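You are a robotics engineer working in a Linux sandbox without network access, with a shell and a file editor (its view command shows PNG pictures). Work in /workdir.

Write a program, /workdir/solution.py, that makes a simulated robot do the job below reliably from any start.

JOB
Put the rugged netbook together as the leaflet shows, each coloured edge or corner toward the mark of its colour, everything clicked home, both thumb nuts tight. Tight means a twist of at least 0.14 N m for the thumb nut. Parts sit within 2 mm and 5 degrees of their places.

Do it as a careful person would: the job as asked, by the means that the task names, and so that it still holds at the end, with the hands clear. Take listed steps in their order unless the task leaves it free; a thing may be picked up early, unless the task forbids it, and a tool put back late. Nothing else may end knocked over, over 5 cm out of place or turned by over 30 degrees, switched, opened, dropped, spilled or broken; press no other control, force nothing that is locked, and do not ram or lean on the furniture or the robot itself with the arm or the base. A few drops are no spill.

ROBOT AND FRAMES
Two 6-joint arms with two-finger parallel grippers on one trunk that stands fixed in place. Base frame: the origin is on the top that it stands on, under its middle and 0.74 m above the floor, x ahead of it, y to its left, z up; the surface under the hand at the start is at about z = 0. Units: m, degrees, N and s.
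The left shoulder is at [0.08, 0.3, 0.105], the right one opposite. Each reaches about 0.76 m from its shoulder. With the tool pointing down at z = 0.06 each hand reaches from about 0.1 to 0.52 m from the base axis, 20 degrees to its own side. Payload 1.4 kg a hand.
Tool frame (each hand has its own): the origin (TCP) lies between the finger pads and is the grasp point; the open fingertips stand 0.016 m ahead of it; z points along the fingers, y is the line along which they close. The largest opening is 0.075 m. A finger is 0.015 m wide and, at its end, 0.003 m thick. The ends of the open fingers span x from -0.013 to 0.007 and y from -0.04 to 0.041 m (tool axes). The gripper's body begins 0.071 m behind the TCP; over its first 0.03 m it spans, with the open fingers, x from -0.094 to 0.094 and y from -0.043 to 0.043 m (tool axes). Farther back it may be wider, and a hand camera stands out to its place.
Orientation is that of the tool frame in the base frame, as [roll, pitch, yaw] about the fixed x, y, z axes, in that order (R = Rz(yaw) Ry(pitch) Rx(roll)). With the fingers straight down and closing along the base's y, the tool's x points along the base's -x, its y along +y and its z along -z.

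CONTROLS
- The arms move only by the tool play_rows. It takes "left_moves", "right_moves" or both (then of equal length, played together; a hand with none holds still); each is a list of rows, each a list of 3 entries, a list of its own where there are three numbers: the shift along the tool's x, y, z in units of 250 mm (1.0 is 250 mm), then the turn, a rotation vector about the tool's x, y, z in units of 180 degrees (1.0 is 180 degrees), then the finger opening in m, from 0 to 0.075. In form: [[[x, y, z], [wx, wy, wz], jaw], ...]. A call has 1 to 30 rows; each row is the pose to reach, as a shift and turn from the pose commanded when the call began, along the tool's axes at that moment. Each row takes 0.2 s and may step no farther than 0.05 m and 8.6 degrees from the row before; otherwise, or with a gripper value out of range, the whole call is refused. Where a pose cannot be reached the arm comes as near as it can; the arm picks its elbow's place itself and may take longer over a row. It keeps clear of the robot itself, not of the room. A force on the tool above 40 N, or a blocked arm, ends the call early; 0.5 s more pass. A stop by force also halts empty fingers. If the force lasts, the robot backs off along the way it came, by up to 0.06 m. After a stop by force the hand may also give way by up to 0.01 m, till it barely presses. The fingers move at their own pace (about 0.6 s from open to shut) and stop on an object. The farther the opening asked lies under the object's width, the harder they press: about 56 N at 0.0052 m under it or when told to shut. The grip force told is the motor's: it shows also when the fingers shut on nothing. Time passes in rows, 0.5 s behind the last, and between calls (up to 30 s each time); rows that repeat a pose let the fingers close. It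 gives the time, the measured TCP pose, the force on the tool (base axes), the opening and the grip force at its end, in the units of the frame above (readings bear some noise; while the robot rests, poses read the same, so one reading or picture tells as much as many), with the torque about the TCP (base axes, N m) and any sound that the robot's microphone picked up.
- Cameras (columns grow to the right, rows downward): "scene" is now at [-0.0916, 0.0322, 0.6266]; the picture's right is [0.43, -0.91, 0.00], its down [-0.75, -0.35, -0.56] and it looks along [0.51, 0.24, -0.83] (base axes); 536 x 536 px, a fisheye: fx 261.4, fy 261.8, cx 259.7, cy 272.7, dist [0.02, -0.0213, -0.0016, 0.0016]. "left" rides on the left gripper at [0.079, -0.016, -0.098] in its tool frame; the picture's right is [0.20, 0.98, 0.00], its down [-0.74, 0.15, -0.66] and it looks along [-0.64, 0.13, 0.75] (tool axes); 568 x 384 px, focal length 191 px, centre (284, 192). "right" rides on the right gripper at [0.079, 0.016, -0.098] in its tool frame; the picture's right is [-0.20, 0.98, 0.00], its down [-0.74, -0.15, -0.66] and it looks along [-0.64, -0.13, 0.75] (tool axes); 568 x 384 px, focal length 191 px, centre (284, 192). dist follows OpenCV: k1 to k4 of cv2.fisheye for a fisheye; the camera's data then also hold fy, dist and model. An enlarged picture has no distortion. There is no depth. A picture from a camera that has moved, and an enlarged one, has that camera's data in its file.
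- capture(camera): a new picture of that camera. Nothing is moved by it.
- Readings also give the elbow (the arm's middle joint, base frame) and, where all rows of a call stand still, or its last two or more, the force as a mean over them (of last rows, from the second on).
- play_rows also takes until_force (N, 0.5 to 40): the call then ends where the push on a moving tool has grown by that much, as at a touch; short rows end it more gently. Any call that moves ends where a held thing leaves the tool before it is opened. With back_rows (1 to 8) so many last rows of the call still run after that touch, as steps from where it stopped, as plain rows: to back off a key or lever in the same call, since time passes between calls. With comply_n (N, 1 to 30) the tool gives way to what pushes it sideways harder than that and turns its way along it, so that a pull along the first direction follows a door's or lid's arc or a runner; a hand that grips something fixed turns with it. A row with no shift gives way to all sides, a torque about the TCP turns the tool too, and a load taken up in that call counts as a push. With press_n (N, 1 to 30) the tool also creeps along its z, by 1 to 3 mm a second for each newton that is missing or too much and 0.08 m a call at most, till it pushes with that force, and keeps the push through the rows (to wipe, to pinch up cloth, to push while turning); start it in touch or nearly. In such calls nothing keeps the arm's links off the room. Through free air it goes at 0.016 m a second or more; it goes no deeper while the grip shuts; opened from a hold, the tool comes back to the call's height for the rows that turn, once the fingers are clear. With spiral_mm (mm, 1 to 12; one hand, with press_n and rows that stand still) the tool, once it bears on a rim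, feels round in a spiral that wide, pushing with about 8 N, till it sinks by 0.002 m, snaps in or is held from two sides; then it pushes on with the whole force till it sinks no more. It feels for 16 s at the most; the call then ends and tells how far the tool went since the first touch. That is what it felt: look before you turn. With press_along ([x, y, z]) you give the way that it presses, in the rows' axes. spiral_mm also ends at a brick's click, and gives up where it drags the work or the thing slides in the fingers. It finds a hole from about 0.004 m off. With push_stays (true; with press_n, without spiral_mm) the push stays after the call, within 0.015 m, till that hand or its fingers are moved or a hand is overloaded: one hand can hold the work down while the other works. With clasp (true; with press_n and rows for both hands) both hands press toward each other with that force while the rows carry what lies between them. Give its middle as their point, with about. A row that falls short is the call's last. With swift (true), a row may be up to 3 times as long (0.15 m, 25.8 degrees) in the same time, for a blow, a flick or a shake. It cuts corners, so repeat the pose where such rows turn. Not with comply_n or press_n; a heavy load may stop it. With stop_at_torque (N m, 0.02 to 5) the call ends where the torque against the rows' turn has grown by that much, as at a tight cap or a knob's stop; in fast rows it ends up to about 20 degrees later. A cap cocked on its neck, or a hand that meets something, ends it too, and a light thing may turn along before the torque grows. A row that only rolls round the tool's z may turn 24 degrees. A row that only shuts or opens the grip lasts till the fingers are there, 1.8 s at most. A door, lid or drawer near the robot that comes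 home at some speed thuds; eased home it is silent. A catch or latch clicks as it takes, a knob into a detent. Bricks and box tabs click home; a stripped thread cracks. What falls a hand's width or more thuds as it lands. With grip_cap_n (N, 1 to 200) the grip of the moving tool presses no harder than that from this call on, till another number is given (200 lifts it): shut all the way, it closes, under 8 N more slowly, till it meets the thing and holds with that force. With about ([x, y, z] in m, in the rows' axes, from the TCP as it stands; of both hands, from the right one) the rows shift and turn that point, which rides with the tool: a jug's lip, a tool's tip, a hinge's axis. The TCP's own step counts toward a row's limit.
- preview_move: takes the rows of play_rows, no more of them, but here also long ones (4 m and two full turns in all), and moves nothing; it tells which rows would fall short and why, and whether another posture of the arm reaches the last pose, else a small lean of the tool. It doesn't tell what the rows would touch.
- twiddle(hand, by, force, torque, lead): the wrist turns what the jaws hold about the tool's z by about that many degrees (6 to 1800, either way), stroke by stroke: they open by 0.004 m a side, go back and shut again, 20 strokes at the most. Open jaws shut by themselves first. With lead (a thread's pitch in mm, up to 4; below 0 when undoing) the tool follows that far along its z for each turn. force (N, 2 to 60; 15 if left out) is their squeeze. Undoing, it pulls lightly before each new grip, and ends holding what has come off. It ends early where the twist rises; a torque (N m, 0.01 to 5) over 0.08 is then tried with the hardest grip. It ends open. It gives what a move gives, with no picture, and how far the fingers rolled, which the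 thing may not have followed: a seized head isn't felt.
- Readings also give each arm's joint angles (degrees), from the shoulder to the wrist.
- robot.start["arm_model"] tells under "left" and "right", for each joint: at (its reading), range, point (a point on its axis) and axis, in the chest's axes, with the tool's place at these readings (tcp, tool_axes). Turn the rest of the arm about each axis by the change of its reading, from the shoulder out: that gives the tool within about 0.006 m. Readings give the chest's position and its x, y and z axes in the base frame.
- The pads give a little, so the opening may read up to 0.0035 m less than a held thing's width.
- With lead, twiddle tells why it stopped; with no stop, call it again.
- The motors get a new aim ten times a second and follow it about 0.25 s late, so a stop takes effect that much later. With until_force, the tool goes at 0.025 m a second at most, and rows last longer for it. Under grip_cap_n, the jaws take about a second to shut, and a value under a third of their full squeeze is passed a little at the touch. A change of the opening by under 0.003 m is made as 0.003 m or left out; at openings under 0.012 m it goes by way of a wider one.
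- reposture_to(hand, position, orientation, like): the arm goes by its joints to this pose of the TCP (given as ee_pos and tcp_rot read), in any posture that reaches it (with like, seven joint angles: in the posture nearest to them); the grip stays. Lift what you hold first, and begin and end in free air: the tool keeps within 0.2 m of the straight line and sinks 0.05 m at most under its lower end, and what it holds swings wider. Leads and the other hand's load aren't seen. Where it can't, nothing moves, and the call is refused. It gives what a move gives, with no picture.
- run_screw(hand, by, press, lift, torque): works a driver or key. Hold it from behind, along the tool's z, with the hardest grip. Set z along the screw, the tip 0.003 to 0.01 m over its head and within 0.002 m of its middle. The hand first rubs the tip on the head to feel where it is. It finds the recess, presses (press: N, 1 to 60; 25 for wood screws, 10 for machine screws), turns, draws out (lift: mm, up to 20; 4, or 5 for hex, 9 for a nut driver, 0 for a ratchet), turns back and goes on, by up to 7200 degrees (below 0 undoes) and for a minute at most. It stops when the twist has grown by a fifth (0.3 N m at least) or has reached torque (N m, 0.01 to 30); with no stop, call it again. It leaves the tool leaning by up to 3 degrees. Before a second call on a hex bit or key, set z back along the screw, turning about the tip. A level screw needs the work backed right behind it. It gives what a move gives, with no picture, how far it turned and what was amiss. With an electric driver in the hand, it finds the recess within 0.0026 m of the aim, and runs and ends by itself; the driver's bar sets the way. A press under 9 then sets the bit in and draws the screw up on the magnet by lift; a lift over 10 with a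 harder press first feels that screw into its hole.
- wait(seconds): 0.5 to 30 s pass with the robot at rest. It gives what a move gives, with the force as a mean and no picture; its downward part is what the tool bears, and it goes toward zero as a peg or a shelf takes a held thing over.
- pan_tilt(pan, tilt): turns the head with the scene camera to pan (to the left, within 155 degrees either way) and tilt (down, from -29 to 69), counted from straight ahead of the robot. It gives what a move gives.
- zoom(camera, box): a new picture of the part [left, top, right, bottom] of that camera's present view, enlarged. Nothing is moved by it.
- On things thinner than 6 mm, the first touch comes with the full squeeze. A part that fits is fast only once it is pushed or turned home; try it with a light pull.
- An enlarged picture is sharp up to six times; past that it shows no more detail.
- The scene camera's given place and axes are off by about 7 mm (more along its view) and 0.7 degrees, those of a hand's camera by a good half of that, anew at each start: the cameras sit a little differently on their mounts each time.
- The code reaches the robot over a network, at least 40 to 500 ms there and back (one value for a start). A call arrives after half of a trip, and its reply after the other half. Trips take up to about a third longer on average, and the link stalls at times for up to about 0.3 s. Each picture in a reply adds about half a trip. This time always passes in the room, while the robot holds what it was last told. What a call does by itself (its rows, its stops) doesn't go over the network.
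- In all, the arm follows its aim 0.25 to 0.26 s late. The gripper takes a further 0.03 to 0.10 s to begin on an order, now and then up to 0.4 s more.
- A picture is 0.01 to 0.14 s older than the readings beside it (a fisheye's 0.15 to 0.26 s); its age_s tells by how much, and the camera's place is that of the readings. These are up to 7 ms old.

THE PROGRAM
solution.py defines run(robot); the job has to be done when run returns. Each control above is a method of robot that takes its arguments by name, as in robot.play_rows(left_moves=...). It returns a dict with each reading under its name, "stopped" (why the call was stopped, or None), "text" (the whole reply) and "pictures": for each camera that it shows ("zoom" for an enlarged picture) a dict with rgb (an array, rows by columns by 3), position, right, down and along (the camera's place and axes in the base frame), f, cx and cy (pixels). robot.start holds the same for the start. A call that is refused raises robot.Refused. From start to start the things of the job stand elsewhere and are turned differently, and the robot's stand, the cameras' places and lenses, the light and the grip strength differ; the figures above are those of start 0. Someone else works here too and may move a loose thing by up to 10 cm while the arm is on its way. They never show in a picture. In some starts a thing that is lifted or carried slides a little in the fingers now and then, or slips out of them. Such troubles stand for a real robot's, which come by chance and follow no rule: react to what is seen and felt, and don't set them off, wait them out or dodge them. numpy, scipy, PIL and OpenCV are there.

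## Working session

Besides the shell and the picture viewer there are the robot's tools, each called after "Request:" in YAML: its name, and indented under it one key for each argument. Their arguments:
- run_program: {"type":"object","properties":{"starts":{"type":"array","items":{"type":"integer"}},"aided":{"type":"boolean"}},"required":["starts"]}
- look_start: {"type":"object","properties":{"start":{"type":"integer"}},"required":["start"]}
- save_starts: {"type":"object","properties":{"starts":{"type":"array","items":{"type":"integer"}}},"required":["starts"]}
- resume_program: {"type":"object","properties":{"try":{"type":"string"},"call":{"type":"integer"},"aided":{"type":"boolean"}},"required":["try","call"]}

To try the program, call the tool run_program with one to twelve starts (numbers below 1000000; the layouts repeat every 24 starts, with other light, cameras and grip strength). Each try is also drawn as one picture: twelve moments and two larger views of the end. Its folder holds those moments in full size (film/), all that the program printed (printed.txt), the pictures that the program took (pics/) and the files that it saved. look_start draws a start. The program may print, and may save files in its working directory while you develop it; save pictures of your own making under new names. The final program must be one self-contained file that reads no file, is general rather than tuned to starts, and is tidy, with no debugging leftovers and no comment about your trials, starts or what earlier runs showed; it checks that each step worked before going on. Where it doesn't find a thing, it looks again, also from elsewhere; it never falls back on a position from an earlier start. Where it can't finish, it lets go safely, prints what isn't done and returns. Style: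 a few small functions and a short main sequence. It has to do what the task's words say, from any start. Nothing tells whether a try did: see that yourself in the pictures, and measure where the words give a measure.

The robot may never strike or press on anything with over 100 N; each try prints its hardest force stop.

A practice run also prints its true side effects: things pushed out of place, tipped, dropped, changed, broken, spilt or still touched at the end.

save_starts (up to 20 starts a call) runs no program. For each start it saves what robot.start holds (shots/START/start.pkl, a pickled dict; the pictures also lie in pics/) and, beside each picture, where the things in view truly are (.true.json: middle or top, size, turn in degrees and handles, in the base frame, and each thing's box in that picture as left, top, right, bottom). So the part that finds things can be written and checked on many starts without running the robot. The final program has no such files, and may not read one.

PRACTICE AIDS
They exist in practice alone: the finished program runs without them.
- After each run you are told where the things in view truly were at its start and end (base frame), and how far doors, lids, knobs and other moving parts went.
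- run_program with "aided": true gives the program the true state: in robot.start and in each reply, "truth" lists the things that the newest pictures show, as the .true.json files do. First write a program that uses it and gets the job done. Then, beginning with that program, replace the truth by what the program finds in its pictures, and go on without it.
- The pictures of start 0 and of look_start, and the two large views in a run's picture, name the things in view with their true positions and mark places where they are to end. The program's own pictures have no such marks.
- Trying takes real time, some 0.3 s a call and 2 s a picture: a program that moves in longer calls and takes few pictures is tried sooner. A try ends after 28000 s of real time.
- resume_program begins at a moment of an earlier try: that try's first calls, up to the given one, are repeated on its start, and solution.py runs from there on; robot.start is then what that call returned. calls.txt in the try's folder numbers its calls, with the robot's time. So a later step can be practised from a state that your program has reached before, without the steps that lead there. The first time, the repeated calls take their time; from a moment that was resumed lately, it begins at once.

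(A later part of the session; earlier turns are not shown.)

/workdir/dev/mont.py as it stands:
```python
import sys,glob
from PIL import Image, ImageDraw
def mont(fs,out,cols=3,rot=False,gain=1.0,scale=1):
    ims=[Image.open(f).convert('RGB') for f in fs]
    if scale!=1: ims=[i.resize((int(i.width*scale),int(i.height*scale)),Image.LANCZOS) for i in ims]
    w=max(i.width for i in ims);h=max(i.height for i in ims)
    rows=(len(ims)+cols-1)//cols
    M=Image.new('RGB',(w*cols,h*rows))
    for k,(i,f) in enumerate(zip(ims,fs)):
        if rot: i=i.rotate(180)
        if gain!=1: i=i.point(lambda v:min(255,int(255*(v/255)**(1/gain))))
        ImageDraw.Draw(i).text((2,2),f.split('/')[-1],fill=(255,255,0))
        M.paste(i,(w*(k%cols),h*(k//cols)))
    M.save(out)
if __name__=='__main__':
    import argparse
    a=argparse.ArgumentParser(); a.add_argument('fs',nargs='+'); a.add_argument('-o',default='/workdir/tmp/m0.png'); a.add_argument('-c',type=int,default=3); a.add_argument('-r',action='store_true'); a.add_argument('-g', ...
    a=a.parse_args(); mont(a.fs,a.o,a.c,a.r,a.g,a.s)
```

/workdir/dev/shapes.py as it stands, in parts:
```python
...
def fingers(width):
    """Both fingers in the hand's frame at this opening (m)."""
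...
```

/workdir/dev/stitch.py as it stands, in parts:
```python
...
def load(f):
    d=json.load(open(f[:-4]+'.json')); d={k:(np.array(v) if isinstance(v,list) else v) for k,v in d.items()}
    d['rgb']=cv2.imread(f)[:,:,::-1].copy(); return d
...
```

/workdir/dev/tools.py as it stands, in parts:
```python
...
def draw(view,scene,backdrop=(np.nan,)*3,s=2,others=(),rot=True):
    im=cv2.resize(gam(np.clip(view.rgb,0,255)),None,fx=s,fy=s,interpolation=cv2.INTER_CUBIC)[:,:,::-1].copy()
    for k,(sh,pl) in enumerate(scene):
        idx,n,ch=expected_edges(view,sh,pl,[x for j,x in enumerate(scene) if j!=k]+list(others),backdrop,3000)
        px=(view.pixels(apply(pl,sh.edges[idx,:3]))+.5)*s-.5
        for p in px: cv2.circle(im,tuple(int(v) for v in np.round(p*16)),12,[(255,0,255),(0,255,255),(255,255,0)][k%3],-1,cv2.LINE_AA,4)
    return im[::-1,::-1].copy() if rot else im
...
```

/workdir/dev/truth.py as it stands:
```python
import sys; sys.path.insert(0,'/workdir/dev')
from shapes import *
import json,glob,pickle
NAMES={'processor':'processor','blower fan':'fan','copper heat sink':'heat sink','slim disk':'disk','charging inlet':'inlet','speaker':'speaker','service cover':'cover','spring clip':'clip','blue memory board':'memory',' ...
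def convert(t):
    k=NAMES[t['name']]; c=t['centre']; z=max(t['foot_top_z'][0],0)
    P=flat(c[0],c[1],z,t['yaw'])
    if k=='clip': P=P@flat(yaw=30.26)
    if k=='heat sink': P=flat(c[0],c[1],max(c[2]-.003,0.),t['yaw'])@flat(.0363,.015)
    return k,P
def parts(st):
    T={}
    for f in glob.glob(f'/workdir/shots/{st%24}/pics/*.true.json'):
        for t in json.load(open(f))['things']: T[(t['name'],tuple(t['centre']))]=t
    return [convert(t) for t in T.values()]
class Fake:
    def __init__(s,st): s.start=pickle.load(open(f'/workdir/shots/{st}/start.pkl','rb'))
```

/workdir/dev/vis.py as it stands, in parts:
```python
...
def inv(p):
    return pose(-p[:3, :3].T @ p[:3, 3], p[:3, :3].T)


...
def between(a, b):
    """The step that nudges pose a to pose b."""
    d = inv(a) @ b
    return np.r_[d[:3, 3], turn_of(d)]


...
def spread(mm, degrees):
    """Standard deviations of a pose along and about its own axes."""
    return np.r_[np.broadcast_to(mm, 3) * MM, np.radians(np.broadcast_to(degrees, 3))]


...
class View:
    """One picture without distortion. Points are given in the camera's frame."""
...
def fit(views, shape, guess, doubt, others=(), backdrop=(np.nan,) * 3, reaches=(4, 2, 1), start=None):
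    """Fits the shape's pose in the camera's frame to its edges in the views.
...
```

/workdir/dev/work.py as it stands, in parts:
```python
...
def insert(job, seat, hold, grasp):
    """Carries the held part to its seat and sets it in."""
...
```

View /workdir/tmp/m0.png

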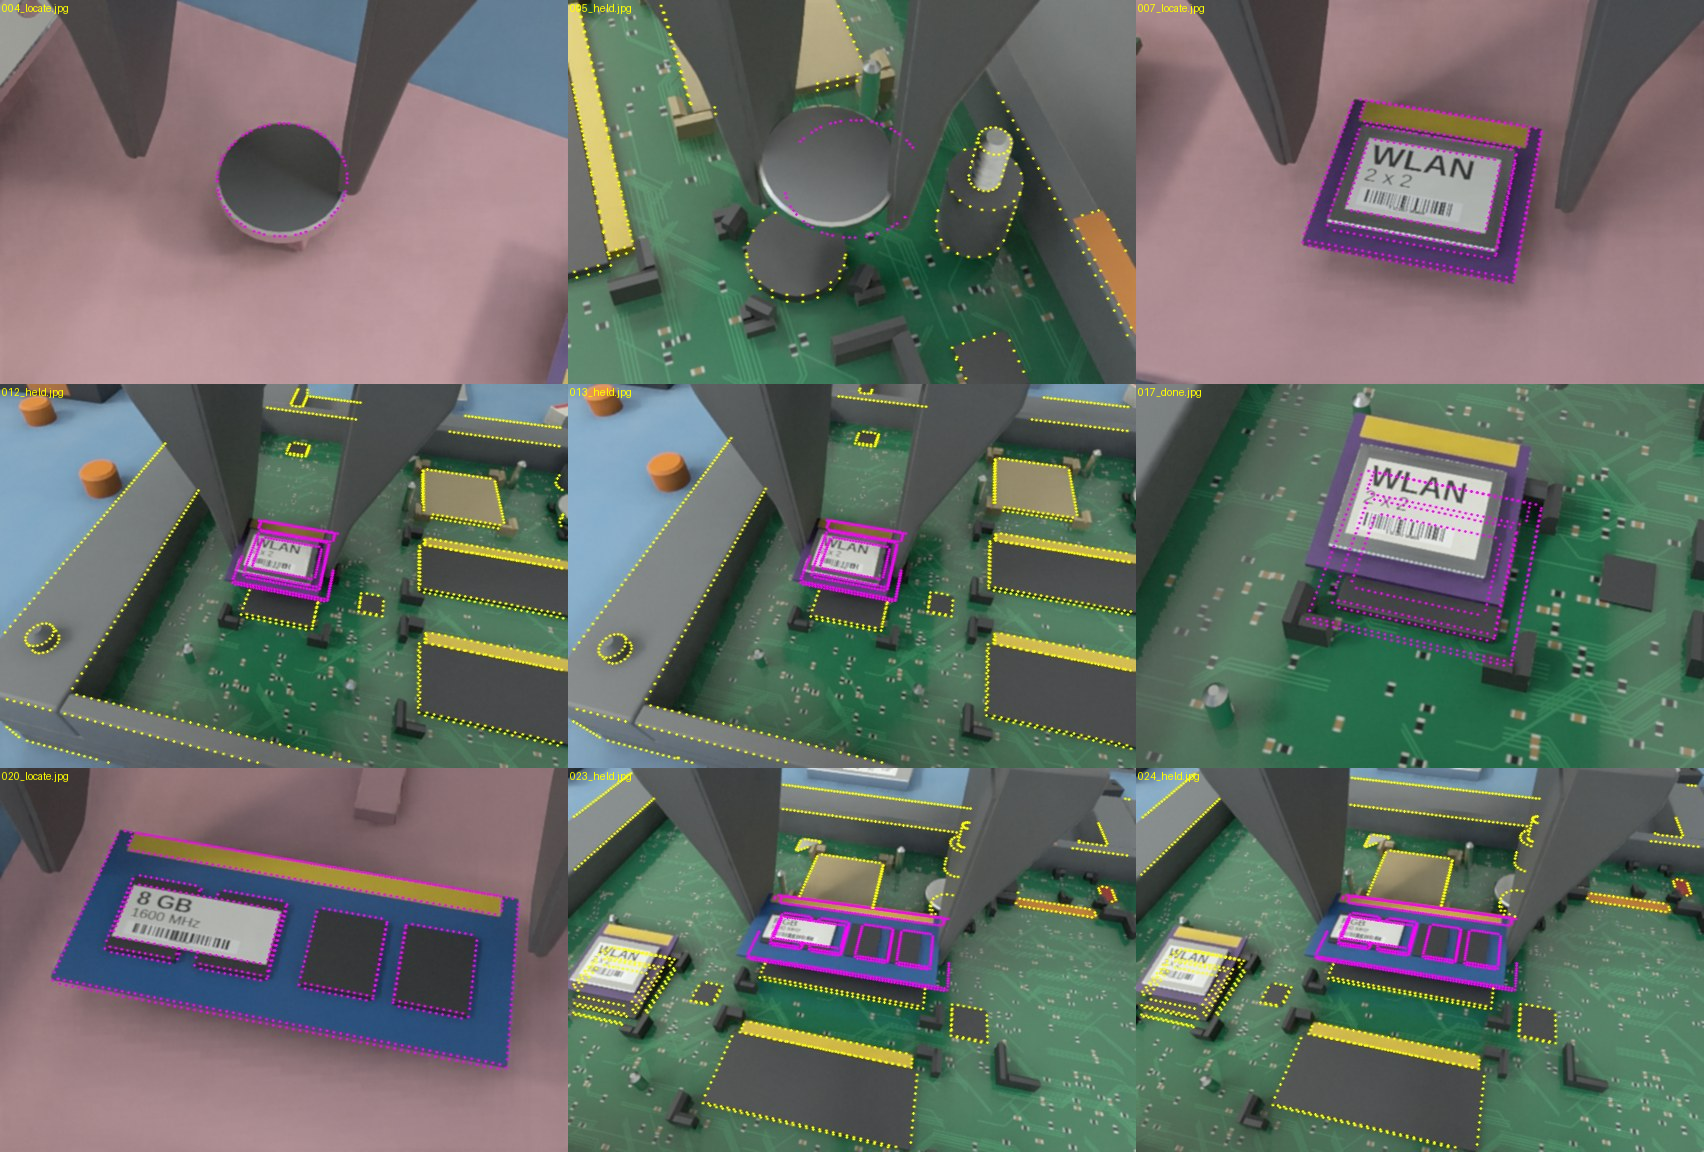

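```bash
cd /workdir; ls runs/015_start1/pics | head -20; for s in 1 3 5 18; do grep fingers runs/015_start$s/log.txt; done; cat > dev/t_fing.py <<'E'
import sys; sys.path.insert(0,'/workdir/dev')
from calib import *
from tools import *
import truth
run=sys.argv[1]; st=int(run.split('start')[-1])
fs=sorted(f for f in glob.glob(run+'/pics/*.png') if '/000_' not in f)[:2]
R=truth.Fake(st); A=Arm(R,'left')
tips=guess=inv(A.mount)
for k,(f,reaches) in enumerate(zip(fs,((10, 8, 6, 4, 2, 1),(1.5,1,.6)))):
    v=View(load(f))
    cv2.imwrite(f'tmp/f{k}a.png',draw(v,[(fingers(.075),tips)],s=1))
    tips,share,_=fit([v],fingers(A.width),guess,spread(5,.4),reaches=reaches,start=tips); print(share,between(guess,tips)*1e3)
    cv2.imwrite(f'tmp/f{k}b.png',draw(v,[(fingers(.075),tips)],s=1))
E
python dev/t_fing.py runs/015_start1 && python dev/mont.py tmp/f0a.png tmp/f0b.png tmp/f1a.png tmp/f1b.png -c 2 -s 1.4
```

```text
000_left.json
000_left.png
000_right.json
000_right.png
000_scene.json
000_scene.png
001_zoom.json
001_zoom.png
002_zoom.json
002_zoom.png
003_zoom.json
003_zoom.png
004_zoom.json
004_zoom.png
011_left.json
011_left.png
015_left.json
015_left.png
018_left.json
018_left.png
0.0 fingers 0.55 [-82.07 -18.97 109.63]
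0.0 fingers 0.98 [-76.85  15.73 113.54]
147.1 MISHAP the coin cell isn't seen between the fingers
303.0 MISHAP the fingers didn't close on the memory as they should
0.0 fingers 0.96 [-76.44 -14.65 108.92]
0.0 fingers 0.98 [-78.58  13.72 110.97]
0.0 fingers 0.90 [-75.86 -10.38 104.25]
0.0 fingers 0.98 [-78.11  16.68 108.46]
0.0 fingers 0.98 [-76.67 -22.05 112.07]
0.0 fingers 0.98 [-78.05  19.41 110.38]
404.3 MISHAP the foot isn't seen between the fingers
0.517304189435337 [ 6.69  3.12  2.81 -2.46 -2.    0.58]
0.5477386934673367 [ 6.69  2.87  2.68 -3.09 -4.29  5.46]
```

View /workdir/tmp/m0.png

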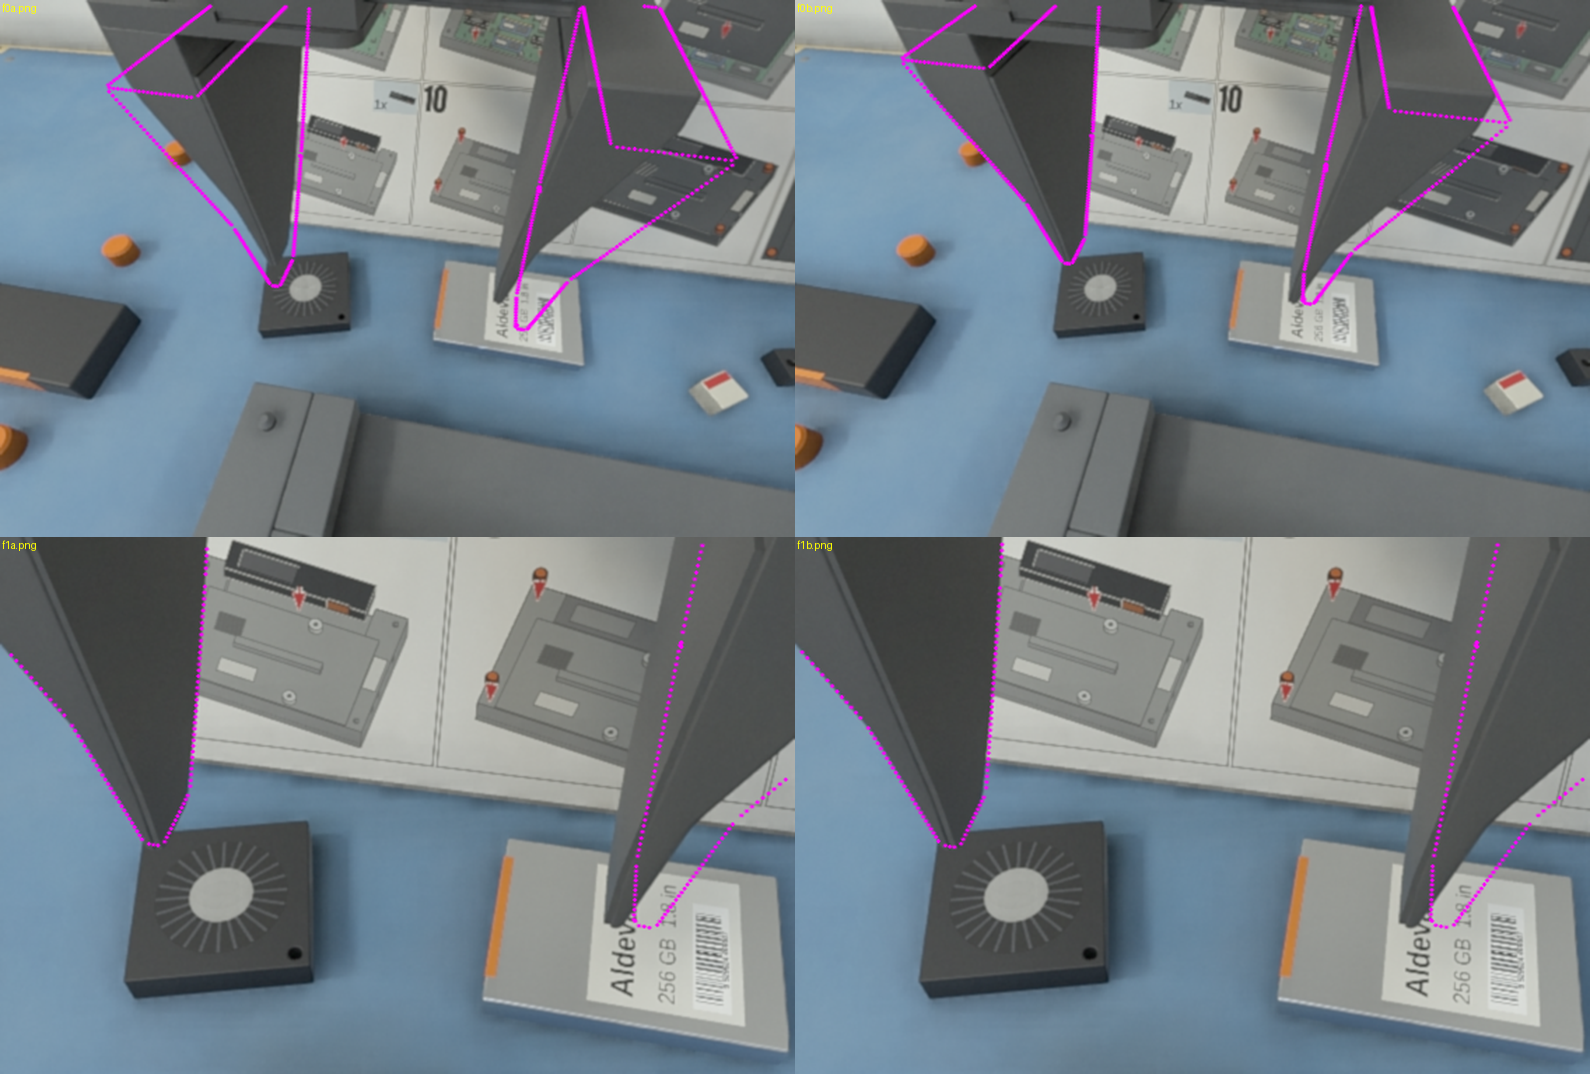

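```bash
cd /workdir; grep -v " move \| res \| cal \| sight \| register \| locate \| search " runs/015_start3/log.txt | cut -c1-150 | grep -v " regauge" 
```

```text
0.0 fingers 0.96 [-76.44 -14.65 108.92]
0.0 fingers 0.98 [-78.58  13.72 110.97]
77.7 N [278.11 152.58  23.5 ] -89.16
77.7 ===== fan left 50.00 [ 0.  0. 90.]
103.3 pic 1 locate
103.3 align 0 [-6.7  -0.69 -0.   -0.23 -1.07  0.17] above 35.42
105.2 pic 2 locate
105.2 align 1 [ 1.75 -1.07 -0.   -0.21 -0.05 -0.  ] above 13.14
107.0 pic 3 locate
107.0 align 2 [ 0.03 -0.31 -0.    0.01  0.35  0.01] above 13.28
112.2 down [ 0.15 -0.8  -0.34 -0.34 -0.15  0.04]
113.7 gripped 48.80 50.00 53.10
123.2 pic 4 held
123.2 align 0 [ 0.66 -3.09 -0.   -0.15  1.44 -0.76] above 15.76
125.6 pic 5 held
125.6 align 1 [-2.38 -1.04 -0.    0.17  1.21 -0.15] above 4.39
128.0 pic 6 held
128.0 align 2 [-0.47  0.78 -0.    0.86  0.29  0.02] above 4.83
130.8 pic 7 held
130.8 SEATED [ 0.11  0.17  0.27 -1.3  -0.36  0.  ]
133.6 pressed 12 [-1.24, 0.69, 11.17] [ 0.01  0.1   0.03 -0.31  0.19  0.04]
134.9 pic 8 held
134.9 AFTER 12 [ 0.11  0.22  0.22 -1.28 -0.38 -0.02] 
138.2 pressed 31 [-0.56, -0.1, 27.55] [ 0.04  0.91  0.53 -0.71  0.14 -0.04]
139.5 pic 9 held
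139.5 AFTER 31 [ 0.03  0.19 -0.55  0.39 -0.44 -0.  ] 
142.3 pic 10 held
142.3 PULLED [ 0.04  0.79  3.91  1.18 -0.62  0.01] [1.5, 0.1, -1.6]
148.8 pic 11 done
153.5 ===== processor left 35.00 [0. 0. 0.]
159.7 pic 12 locate
159.7 align 0 [-3.   -1.6  -0.    0.   -0.32  1.11] above 33.21
161.6 pic 13 locate
161.6 align 1 [-1.68 -1.35 -0.   -0.41  0.41 -0.04] above 11.75
163.4 pic 14 locate
163.4 align 2 [-0.98 -0.44 -0.   -0.2   0.14 -0.03] above 11.92
168.6 down [ 1.53  0.37  0.65  0.11 -0.11  0.14]
170.1 gripped 33.70 35.00 53.20
181.1 pic 15 held
181.1 align 0 [ 3.9   1.09 -0.   -0.65 -0.79 -0.15] above 18.99
183.8 pic 16 held
183.8 align 1 [ 1.56  1.65 -0.    0.14  0.14  0.17] above 6.81
186.4 pic 17 held
186.4 align 2 [-0.84 -0.46 -0.   -0.31  0.82  0.01] above 6.97
188.7 pic 18 held
188.7 align 3 [-0.25 -0.14 -0.   -0.15  0.59  0.04] above 6.77
191.5 pic 19 held
191.5 SEATED [-0.47 -0.22  0.95  0.43  0.46 -0.12]
194.2 pressed 12 [-2.05, 1.48, 11.51] [ 0.11  0.44  0.09 -0.26 -0.41 -0.19]
195.5 pic 20 held
195.5 AFTER 12 [-0.03 -0.11  0.01  0.3  -0.02 -0.1 ] 
198.6 pressed 31 [-0.78, -0.2, 26.55] [ 0.13  1.43  0.2  -0.02 -0.71 -0.07]
199.9 pic 21 held
199.9 AFTER 31 [-0.08  0.05 -0.09  0.13 -0.44 -0.04] 
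202.6 pic 22 held
202.6 PULLED [ 0.27  0.63  3.06  0.64 -0.48  0.03] [1.8, -2.3, -0.9]
208.9 pic 23 done
213.6 ===== heat sink right 40.20 [ 38.96  -0.   175.73]
236.9 pic 24 locate
236.9 align 0 [-2.72  7.17 -0.   -2.25  1.28  1.88] above 37.33
238.8 pic 25 locate
238.8 align 1 [-1.2   5.53 -0.   -0.76  0.03  0.88] above 11.15
240.5 pic 26 locate
240.5 align 2 [ 2.06  4.48 -0.   -0.47 -0.69  0.39] above 9.35
242.3 pic 27 locate
242.3 align 3 [ 0.31  2.14 -0.    0.02 -0.28  0.2 ] above 9.82
248.3 down [ 2.59 -0.53  0.1  -0.22  0.02 -0.26]
249.8 gripped 38.90 40.20 53.00
264.4 pic 28 held
264.4 align 0 [-0.97  2.63 -0.    1.09  0.58  1.27] above 2.94
267.2 pic 29 held
267.2 align 1 [ 0.    2.65 -0.    1.13  0.43  0.41] above 1.41
269.7 pic 30 held
269.7 align 2 [ 1.85  1.48  0.   -0.12  0.12 -0.02] above -0.85
272.5 pic 31 held
272.5 align 3 [ 0.66 -1.07 -0.   -0.18 -0.07 -0.14] above 13.39
275.2 pic 32 held
275.2 align 4 [-0.46  0.36 -0.    0.19  0.3   0.05] above 12.94
278.9 pic 33 held
278.9 SEATED [ 2.17 -0.74  8.52  0.12 -0.21 -0.07]
282.0 pressed 12 [-0.21, -1.73, 13.17] [-0.07  0.35 -0.23  0.15 -0.07  0.24]
283.3 pic 34 held
283.3 AFTER 12 [ 2.13 -0.73  8.54  0.21 -0.14 -0.1 ] 
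286.6 REPLY {'stopped': 'stopped in row 8 (right hand): the arm was blocked; the commanded pose is now the measured one', 'stopped in row 8 (right han
287.5 MISHAP the right arm was stopped: stopped in row 8 (right hand): the arm was blocked; the commanded pose is now the measured one
292.3 ===== clip right 10.80 [-23.49   0.   178.46]
302.5 pic 35 locate
302.5 align 0 [-1.79  2.56 -0.   -0.16 -0.72  1.2 ] above 37.47
304.6 pic 36 locate
304.6 align 1 [-0.75  1.76 -0.    0.06  0.45  0.68] above 8.34
306.3 pic 37 locate
306.3 align 2 [-0.42  0.74 -0.   -0.94  0.31 -0.11] above 8.33
308.4 down [ 0.08 -1.53 -0.29  0.84 -0.32  0.26]
310.0 gripped 10.00 10.80 53.00
321.3 pic 38 held
321.3 align 0 [-2.99  3.46 -0.    0.96  0.55  0.9 ] above 16.66
323.9 pic 39 held
323.9 align 1 [-0.59  1.3  -0.    0.4   0.26 -0.03] above 10.82
326.3 pic 40 held
326.3 align 2 [-1.89 -1.83 -0.    0.8   0.94  0.17] above 15.96
328.8 pic 41 held
328.8 align 3 [ 1.95 -1.77 -0.   -1.06 -0.73 -0.46] above 10.21
331.2 pic 42 held
331.2 align 4 [-0.22 -0.56 -0.   -0.4   0.19 -0.47] above 8.61
334.4 pic 43 held
334.4 SEATED [ 0.55 -1.33 11.02 -1.17 -0.68  0.42]
337.3 pressed 12 [-3.5, -3.57, 11.2] [ 0.13  0.14  0.37 -0.02 -0.36 -0.02]
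338.6 pic 44 held
338.6 AFTER 12 [ 1.31 -2.14 10.78 -1.11 -0.77  0.42] 
341.9 REPLY {'stopped': 'stopped in row 9 (right hand): the arm was blocked; the commanded pose is now the measured one', 'stopped in row 9 (right han
342.8 MISHAP the right arm was stopped: stopped in row 9 (right hand): the arm was blocked; the commanded pose is now the measured one
```

```bash
cd /workdir; grep -v " move \| res \| cal \| sight \| register \| locate \| search \| pic " runs/015_start18/log.txt | cut -c1-420 
```

```text
0.0 fingers 0.98 [-76.67 -22.05 112.07]
0.0 fingers 0.98 [-78.05  19.41 110.38]
81.3 N [282.6  152.56  23.5 ] -89.32
81.3 ===== cover left 13.00 [0. 0. 0.]
107.9 align 0 [-5.51  2.34 -0.    0.39  0.13 -0.86] above 31.52
110.3 align 1 [-0.36 -0.57 -0.    0.16  0.18 -0.16] above 13.29
113.3 down [-1.03 -0.16 -0.35 -0.09  0.53  0.26]
115.0 gripped 13.30 13.00 50.10
129.6 regauge 0.86 [-1.74  0.07 -0.16  0.16 -0.06 -0.2 ]
129.6 align 0 [ 1.61 -2.11 -0.    0.59  0.57  0.18] above 12.26
133.3 regauge 0.88 [-1.72  0.04 -0.22  0.16 -0.03 -0.22]
133.3 align 1 [ 0.06 -0.62 -0.    0.98  0.91 -0.05] above 12.01
137.6 regauge 0.94 [-1.69  0.14 -0.09  0.57 -0.44 -0.17]
137.6 SEATED [-0.46 -0.66  0.89 -0.37 -0.08  0.05]
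141.0 pressed 12 [0.28, 0.54, 11.22] [ 0.13  0.36 -0.1  -0.26 -0.37 -0.09]
142.5 regauge 0.94 [-1.61  0.19 -0.48  1.11 -0.32 -0.22]
142.5 AFTER 12 [-0.3  -0.72 -0.12  0.02  0.15  0.02] 
146.3 pressed 31 [-2.1, 1.61, 26.62] [ 0.06  1.05  0.1  -0.39 -0.58 -0.07]
147.8 regauge 0.94 [-1.6   0.18 -0.49  1.12 -0.34 -0.22]
147.8 AFTER 31 [-0.69 -0.95  0.32 -0.07  0.27  0.11] 
151.2 regauge 0.98 [-1.68  0.27 -0.21  1.19 -0.54 -0.11]
151.2 PULLED [ 0.11 -0.47  1.17  0.32 -0.09  0.24] [2.7, -1.8, -2.6]
163.7 ===== nut right 19.60 [ 0. 15.  0.]
186.6 align 0 [ 1.63  9.47 -0.    0.09 -0.01 -0.12] above 33.45
188.9 align 1 [ 2.76  2.58 -0.   -0.07 -0.34  0.08] above 13.02
191.1 align 2 [ 1.02  0.47 -0.   -0.82  0.21 -0.08] above 14.37
197.2 down [-0.65 -0.12  1.3   0.14  0.88  0.09]
198.8 gripped 18.90 19.60 50.00
207.0 regauge 0.91 [-1.04 -0.29  1.62  0.14 -0.76  0.  ]
207.0 align 0 [-0.78  3.   -0.   -0.1   0.26  0.62] above 23.63
210.3 regauge 1.00 [-0.95 -0.28  1.67  0.12 -1.47  0.  ]
210.3 align 1 [ 1.47  2.63 -0.    0.53  0.39  0.01] above 9.50
213.0 regauge 1.00 [-0.96 -0.29  1.68  0.11 -1.37 -0.  ]
213.0 align 2 [-0.36  0.45 -0.   -0.19  0.77  0.04] above 9.99
216.5 regauge 1.00 [-0.89 -0.23  1.75  0.06 -1.94 -0.  ]
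216.5 SEATED [ 1.55 -0.71  4.09  0.28 -0.92 -0.13]
219.9 REPLY {'stopped': 'the wrist has no room to roll'}
219.9 TW t: 219.9 | left_ee_pos: [0.3243, 0.3036, 0.4428] | left_tcp_rot: [-15.3, 89.5, -14.4] | left_ft_force: [0.1, -0.2, 0.6] | left_mean force: [-0.16, 0.07, 1.07] | left_torque: [0.01, 0.05, -0.02] | left_width: 0.0255 | left_grip_force: 0.1 | left_joint angles: [-0.5, -40.9, 0.0, 99.1, 31.3, 90.4, 0.1] | left_elbow: [-0 [350.9  118.68  47.59]
228.4 ===== nut right 19.60 [0. 0. 0.]
238.5 align 0 [ 2.2   6.71 -0.   -0.28 -0.37 -0.05] above 34.17
240.7 align 1 [-1.1   0.45 -0.    0.03  0.17 -0.04] above 13.54
243.5 down [ 0.88  0.67  0.08  0.19 -0.13  0.01]
245.1 gripped 18.90 19.60 49.50
255.4 regauge 0.43 [-0.48 -0.22  0.92  0.1   0.13  0.  ]
255.4 align 0 [ 4.85  0.74 -0.   -0.31  0.23 -0.19] above 21.13
258.9 regauge 0.79 [-0.38 -0.19  0.81  0.05 -0.04 -0.  ]
258.9 align 1 [ 2.32 -0.33 -0.    0.2   0.26 -0.13] above 7.99
262.1 regauge 0.80 [-0.38 -0.18  0.82  0.04 -0.13  0.  ]
262.1 align 2 [ 0.4  -0.56 -0.    0.18  0.96 -0.01] above 7.62
265.7 regauge 0.77 [-0.39 -0.2   0.87  0.05 -0.32 -0.  ]
265.7 SEATED [-0.58  0.    7.27  0.18 -1.05  0.02]
283.0 REPLY {'stopped': 'the grip shut on nothing'}
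283.0 TW t: 283.0 | left_ee_pos: [0.325, 0.3039, 0.4419] | left_tcp_rot: [-27.2, 89.5, -26.2] | left_ft_force: [-0.3, 0.5, 1.2] | left_mean force: [-0.08, 0.05, 0.1] | left_torque: [0.04, 0.09, 0.0] | left_width: 0.0255 | left_grip_force: 0.1 | left_joint angles: [-0.6, -40.9, 0.0, 99.3, 31.1, 90.4, 0.2] | left_elbow: [-0.092 [216.34 112.6   43.39]
291.5 NO PLAN battery
291.5 ===== foot left 18.00 [0. 0. 0.]
312.5 align 0 [-6.25  1.77 -0.    0.45 -0.5   0.13] above 38.58
314.8 align 1 [-1.45 -0.53 -0.    0.34 -0.05 -0.1 ] above 18.21
321.2 down [-0.99 -1.12  1.22 -0.16  0.35  0.12]
322.9 gripped 14.10 18.00 50.10
332.8 regauge 0.51 [-2.26  0.16  0.99  0.02  0.5  -0.  ]
332.8 align 0 [ 3.23 -2.58 -0.    0.34  0.73 -0.04] above 14.66
336.2 regauge 0.51 [-1.57  0.23  0.66 -0.06 -1.17 -0.  ]
336.2 align 1 [-0.48 -1.71 -0.    0.25  1.63 -0.44] above 6.64
339.0 regauge 0.59 [-1.33  0.21 -0.69 -0.27  0.84 -0.  ]
339.0 align 2 [-1.08 -0.29 -0.    0.3  -1.63 -0.08] above 5.63
342.0 regauge 0.45 [-1.38  0.23  0.38 -0.13 -1.24 -0.  ]
342.0 align 3 [ 0.68 -0.02 -0.   -0.12  1.6   0.21] above 8.51
344.8 regauge 0.59 [-1.3   0.2  -0.6  -0.26  0.71  0.  ]
344.8 align 4 [-0.13  0.06 -0.    0.09 -1.65  0.16] above 5.97
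347.5 regauge 0.55 [-1.34  0.23 -0.26 -0.24  0.07  0.  ]
347.5 align 5 [ 0.16  0.08 -0.    0.01  0.39  0.17] above 7.27
350.7 regauge 0.49 [-1.35  0.18  0.69 -0.09 -1.86 -0.  ]
350.7 SEATED [-1.19  0.    2.41  0.13 -0.61 -0.18]
353.9 pressed 12 [-1.63, 1.34, 11.9] [ 0.05  0.07  0.01 -0.12 -0.07 -0.08]
355.5 regauge 0.50 [-1.27  0.21  0.57 -0.09 -1.98  0.  ]
355.5 AFTER 12 [-1.1   0.04  2.19  0.09 -0.69 -0.17] 
359.3 pressed 31 [0.06, 1.25, 25.93] [ 0.02  0.75  0.21 -0.31  0.03 -0.02]
360.8 regauge 0.56 [-0.85  0.22 -0.64 -0.15 -0.77 -0.  ]
360.8 AFTER 31 [-0.55  0.11  0.77  0.07  0.85 -0.19] 
363.9 regauge 0.45 [-1.25  0.25  0.5  -0.1  -2.11 -0.  ]
363.9 PULLED [ 1.5  -0.07  7.76 -0.09 -2.89 -0.18] [0.9, -1.2, -0.6]
371.5 ===== foot left 18.00 [0. 0. 0.]
383.2 align 0 [-4.43  3.33 -0.    0.43  0.    0.59] above 39.19
385.4 align 1 [-0.67  3.98 -0.    0.47 -0.05  0.15] above 18.08
387.7 align 2 [-0.74 -0.24 -0.   -0.57 -0.19 -0.07] above 19.00
394.4 down [ 1.96  1.16 -1.2   0.07  0.47 -0.04]
396.0 gripped 14.10 18.00 50.50
404.3 regauge 0.34 [ 2.85 -0.34 -0.35  0.12  1.13  0.  ]
404.3 MISHAP the foot isn't seen between the fingers
```

```bash
cd /workdir; cd runs/015_start3; python ../../dev/mont.py ov/011*.jpg ov/023*.jpg ov/027*.jpg ov/028*.jpg ov/030*.jpg ov/032*.jpg ov/033*.jpg ov/042*.jpg ov/043*.jpg -s 1.0 -o /workdir/tmp/m0.png && echo ok; cd ../015_start18; ls ov; grep -n "twiddle\|stroke" texts.txt | cut -c1-400 | head
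```

```text
ok
001_locate.jpg
002_locate.jpg
003_held.jpg
004_held.jpg
005_held.jpg
006_held.jpg
007_held.jpg
008_held.jpg
009_done.jpg
010_locate.jpg
011_locate.jpg
012_locate.jpg
013_held.jpg
014_held.jpg
015_held.jpg
016_held.jpg
017_nut.jpg
018_locate.jpg
019_locate.jpg
020_held.jpg
021_held.jpg
022_held.jpg
023_held.jpg
024_nut.jpg
025_locate.jpg
026_locate.jpg
027_held.jpg
028_held.jpg
029_held.jpg
030_held.jpg
031_held.jpg
032_held.jpg
033_held.jpg
034_held.jpg
035_held.jpg
036_held.jpg
037_done.jpg
038_locate.jpg
039_locate.jpg
040_locate.jpg
041_held.jpg
1310:strokes: 0
1687:strokes: 0
```

View /workdir/tmp/m0.png

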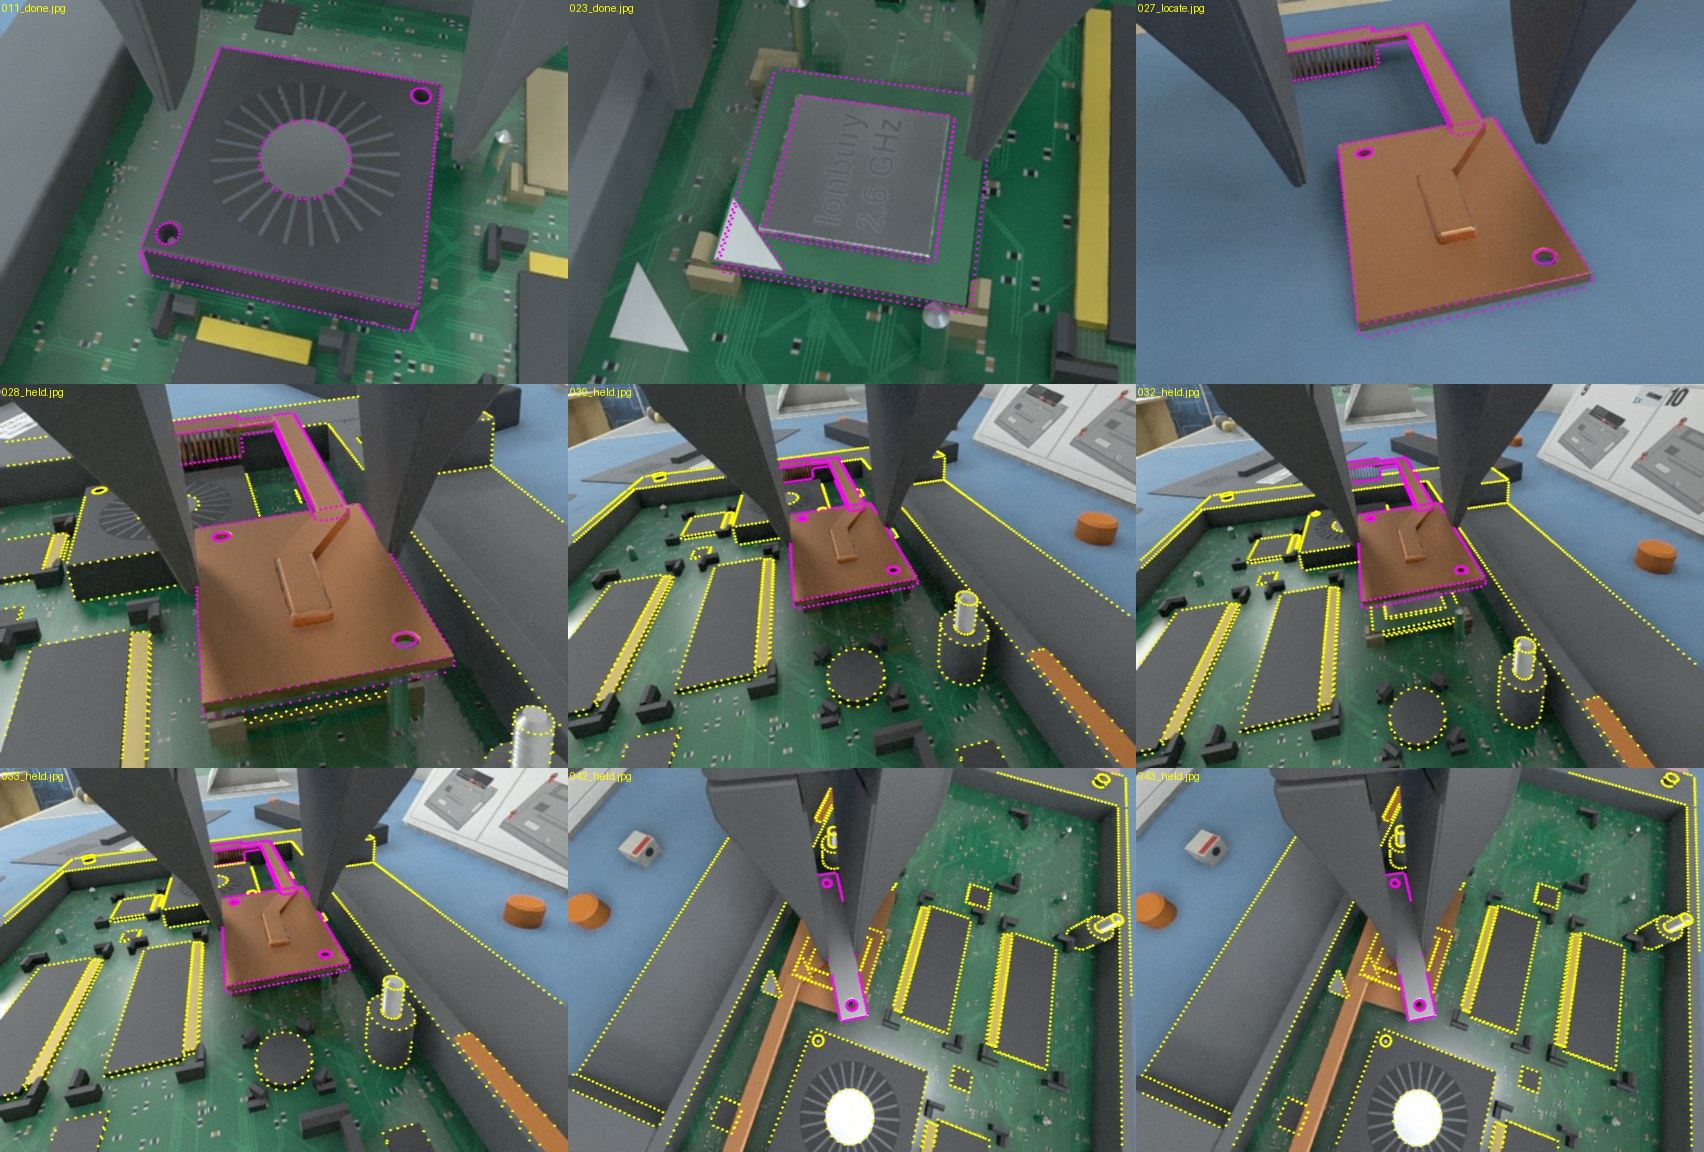

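```bash
cd /workdir; ls tmp | head -80; ls runs/002_start0/pics runs/003_start0/pics | grep png | head -60; sed -n 1295,1325p runs/015_start18/texts.txt | cut -c1-200;  sed -n 1680,1692p runs/015_start18/texts.txt | cut -c1-200
```

```text
C006.pkl
C006b.pkl
P006.pkl
V006.pkl
a.txt
b.txt
cal009.pkl
ch3.pkl
cycle.pkl
f0a.png
f0b.png
f1a.png
f1b.png
m0.png
m1.png
nets.pkl
v0.png
v1.png
v2.png
v3.png
v4.png
v5.png
v6.png
v7.png
v8.png
v9.png
000_left.png
000_right.png
000_scene.png
001_zoom.png
002_zoom.png
003_zoom.png
004_zoom.png
005_zoom.png
000_left.png
000_right.png
000_scene.png
003_scene.png
004_zoom.png
005_zoom.png
006_zoom.png
007_zoom.png
008_zoom.png
009_zoom.png
012_left.png
013_zoom.png
left_joint angles: [-0.5, -40.9, 0.0, 99.1, 31.3, 90.4, 0.1]
left_elbow: [-0.093, 0.299, 0.3051]
right_ee_pos: [0.3554, 0.1142, 0.0594]
right_tcp_rot: [179.6, -14.8, 122.2]
right_ft_force: [-2.5, -3.8, 1.6]
right_mean force: [-2.17, -3.11, 2.42]
right_torque: [-0.05, 0.0, 0.02]
right_width: 0.0189
right_grip_force: 20.7
right_joint angles: [45.2, 50.8, 0.0, 50.4, 75.0, 75.7, 103.5]
right_elbow: [0.218, -0.1411, 0.2719]
chest position: [0.0003, 0.0001, 0.1049]
chest axes: [[1.0, 0.0, 0.0], [0.0, 1.0, 0.0], [0.0, 0.0, 1.0]]
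head pan, tilt: [25.5, 57.8]
fingers rolled: 0.0
strokes: 0
stopped: the wrist has no room to roll

t: 221.6
left_ee_pos: [0.3244, 0.3037, 0.4427]
left_tcp_rot: [-15.8, 89.5, -14.8]
left_ft_force: [-0.9, 0.3, 1.7]
left_torque: [0.05, 0.07, -0.04]
left_width: 0.0255
left_grip_force: 0.0
left_joint angles: [-0.6, -40.9, 0.0, 99.1, 31.3, 90.4, 0.1]
left_elbow: [-0.0929, 0.2981, 0.305]
right_ee_pos: [0.3563, 0.1131, 0.0648]
right_tcp_rot: [179.9, -14.0, 122.1]
right_ft_force: [-6.2, -5.4, -3.5]
right_torque: [0.07, -0.03, -0.01]
right_grip_force: 21.3
right_joint angles: [64.3, 38.3, 0.0, 68.0, 77.2, 92.2, 117.0]
right_elbow: [0.1399, -0.135, 0.312]
chest position: [0.0003, 0.0001, 0.1049]
chest axes: [[1.0, 0.0, 0.0], [0.0, 1.0, 0.0], [0.0, 0.0, 1.0]]
head pan, tilt: [25.5, 57.8]
fingers rolled: 0.0
strokes: 0
stopped: the grip shut on nothing

t: 284.7
left_ee_pos: [0.325, 0.3039, 0.4419]
left_tcp_rot: [-27.3, 89.5, -26.3]
```

```bash
cd /workdir; python dev/mont.py runs/003_start0/pics/00[4-9]_zoom.png -c 3 -s 1.0 -g 1.2
```

```text
(no output)
```

View /workdir/tmp/m0.png

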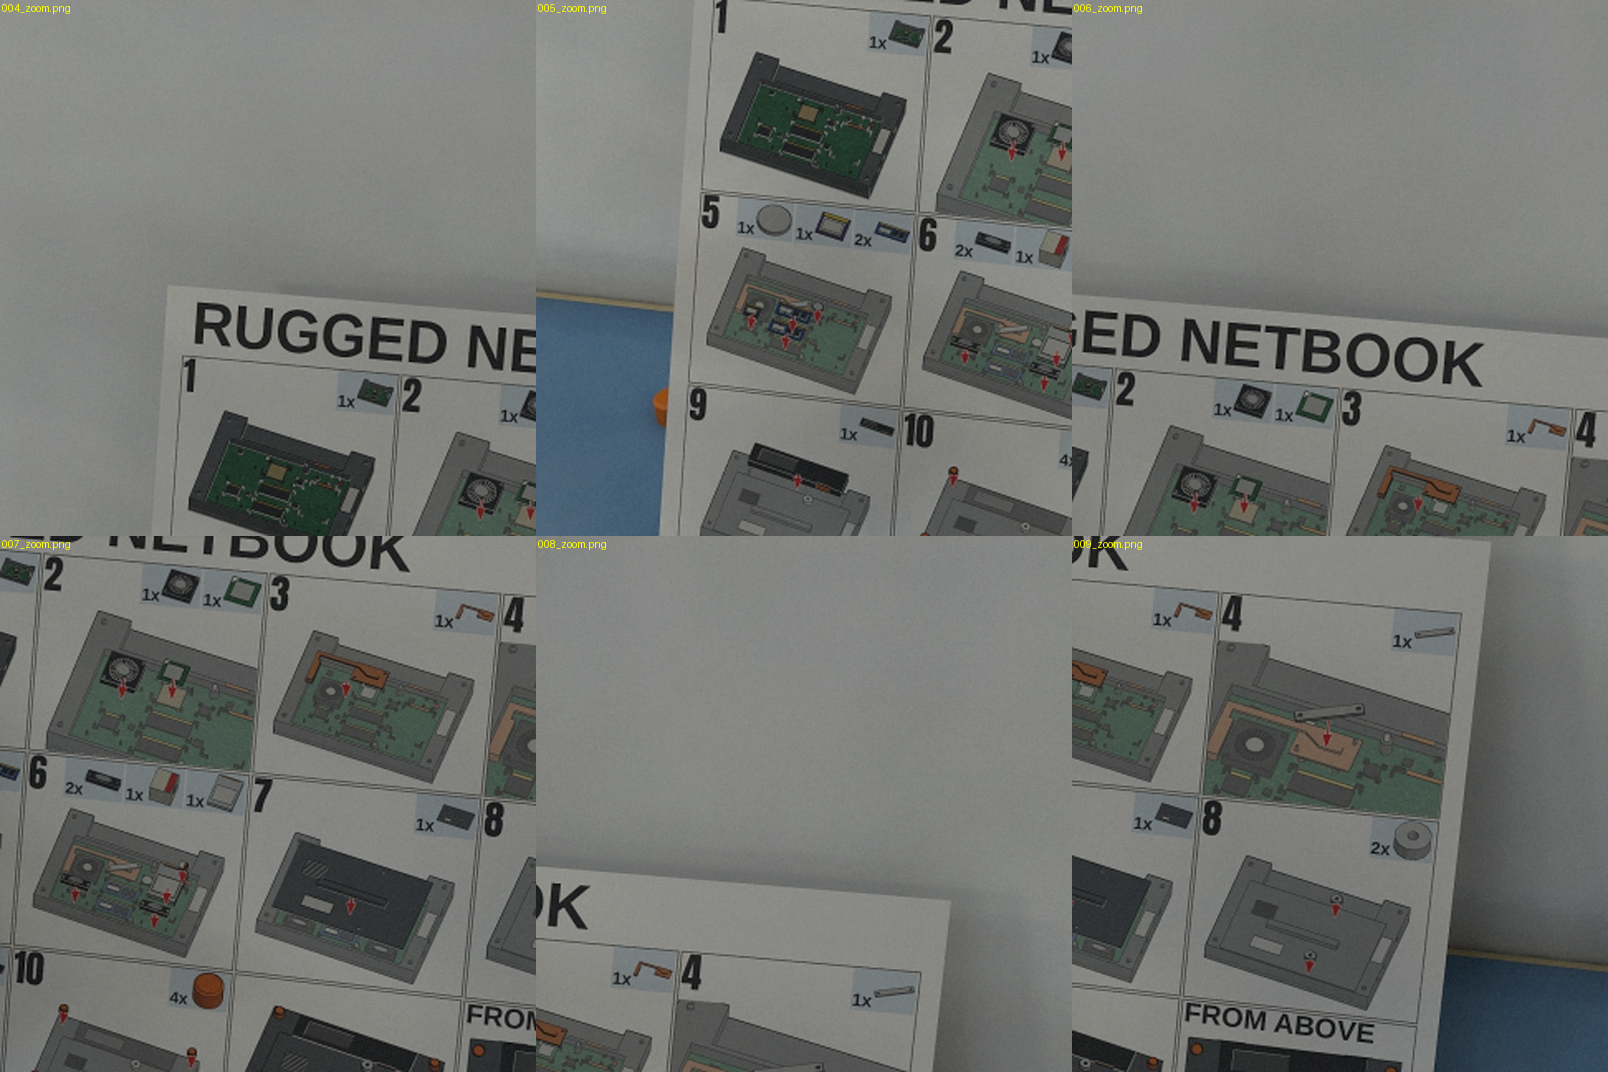

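```bash
cd /workdir; cd runs/015_start18; python ../../dev/mont.py ov/009*.jpg ov/013*.jpg ov/016*.jpg ov/017*.jpg ov/023*.jpg ov/024*.jpg ov/026*.jpg ov/027*.jpg ov/033*.jpg ov/035*.jpg ov/036*.jpg ov/037*.jpg -s 1.0 -o /workdir/tmp/m0.png && echo ok
```

```text
ok
```

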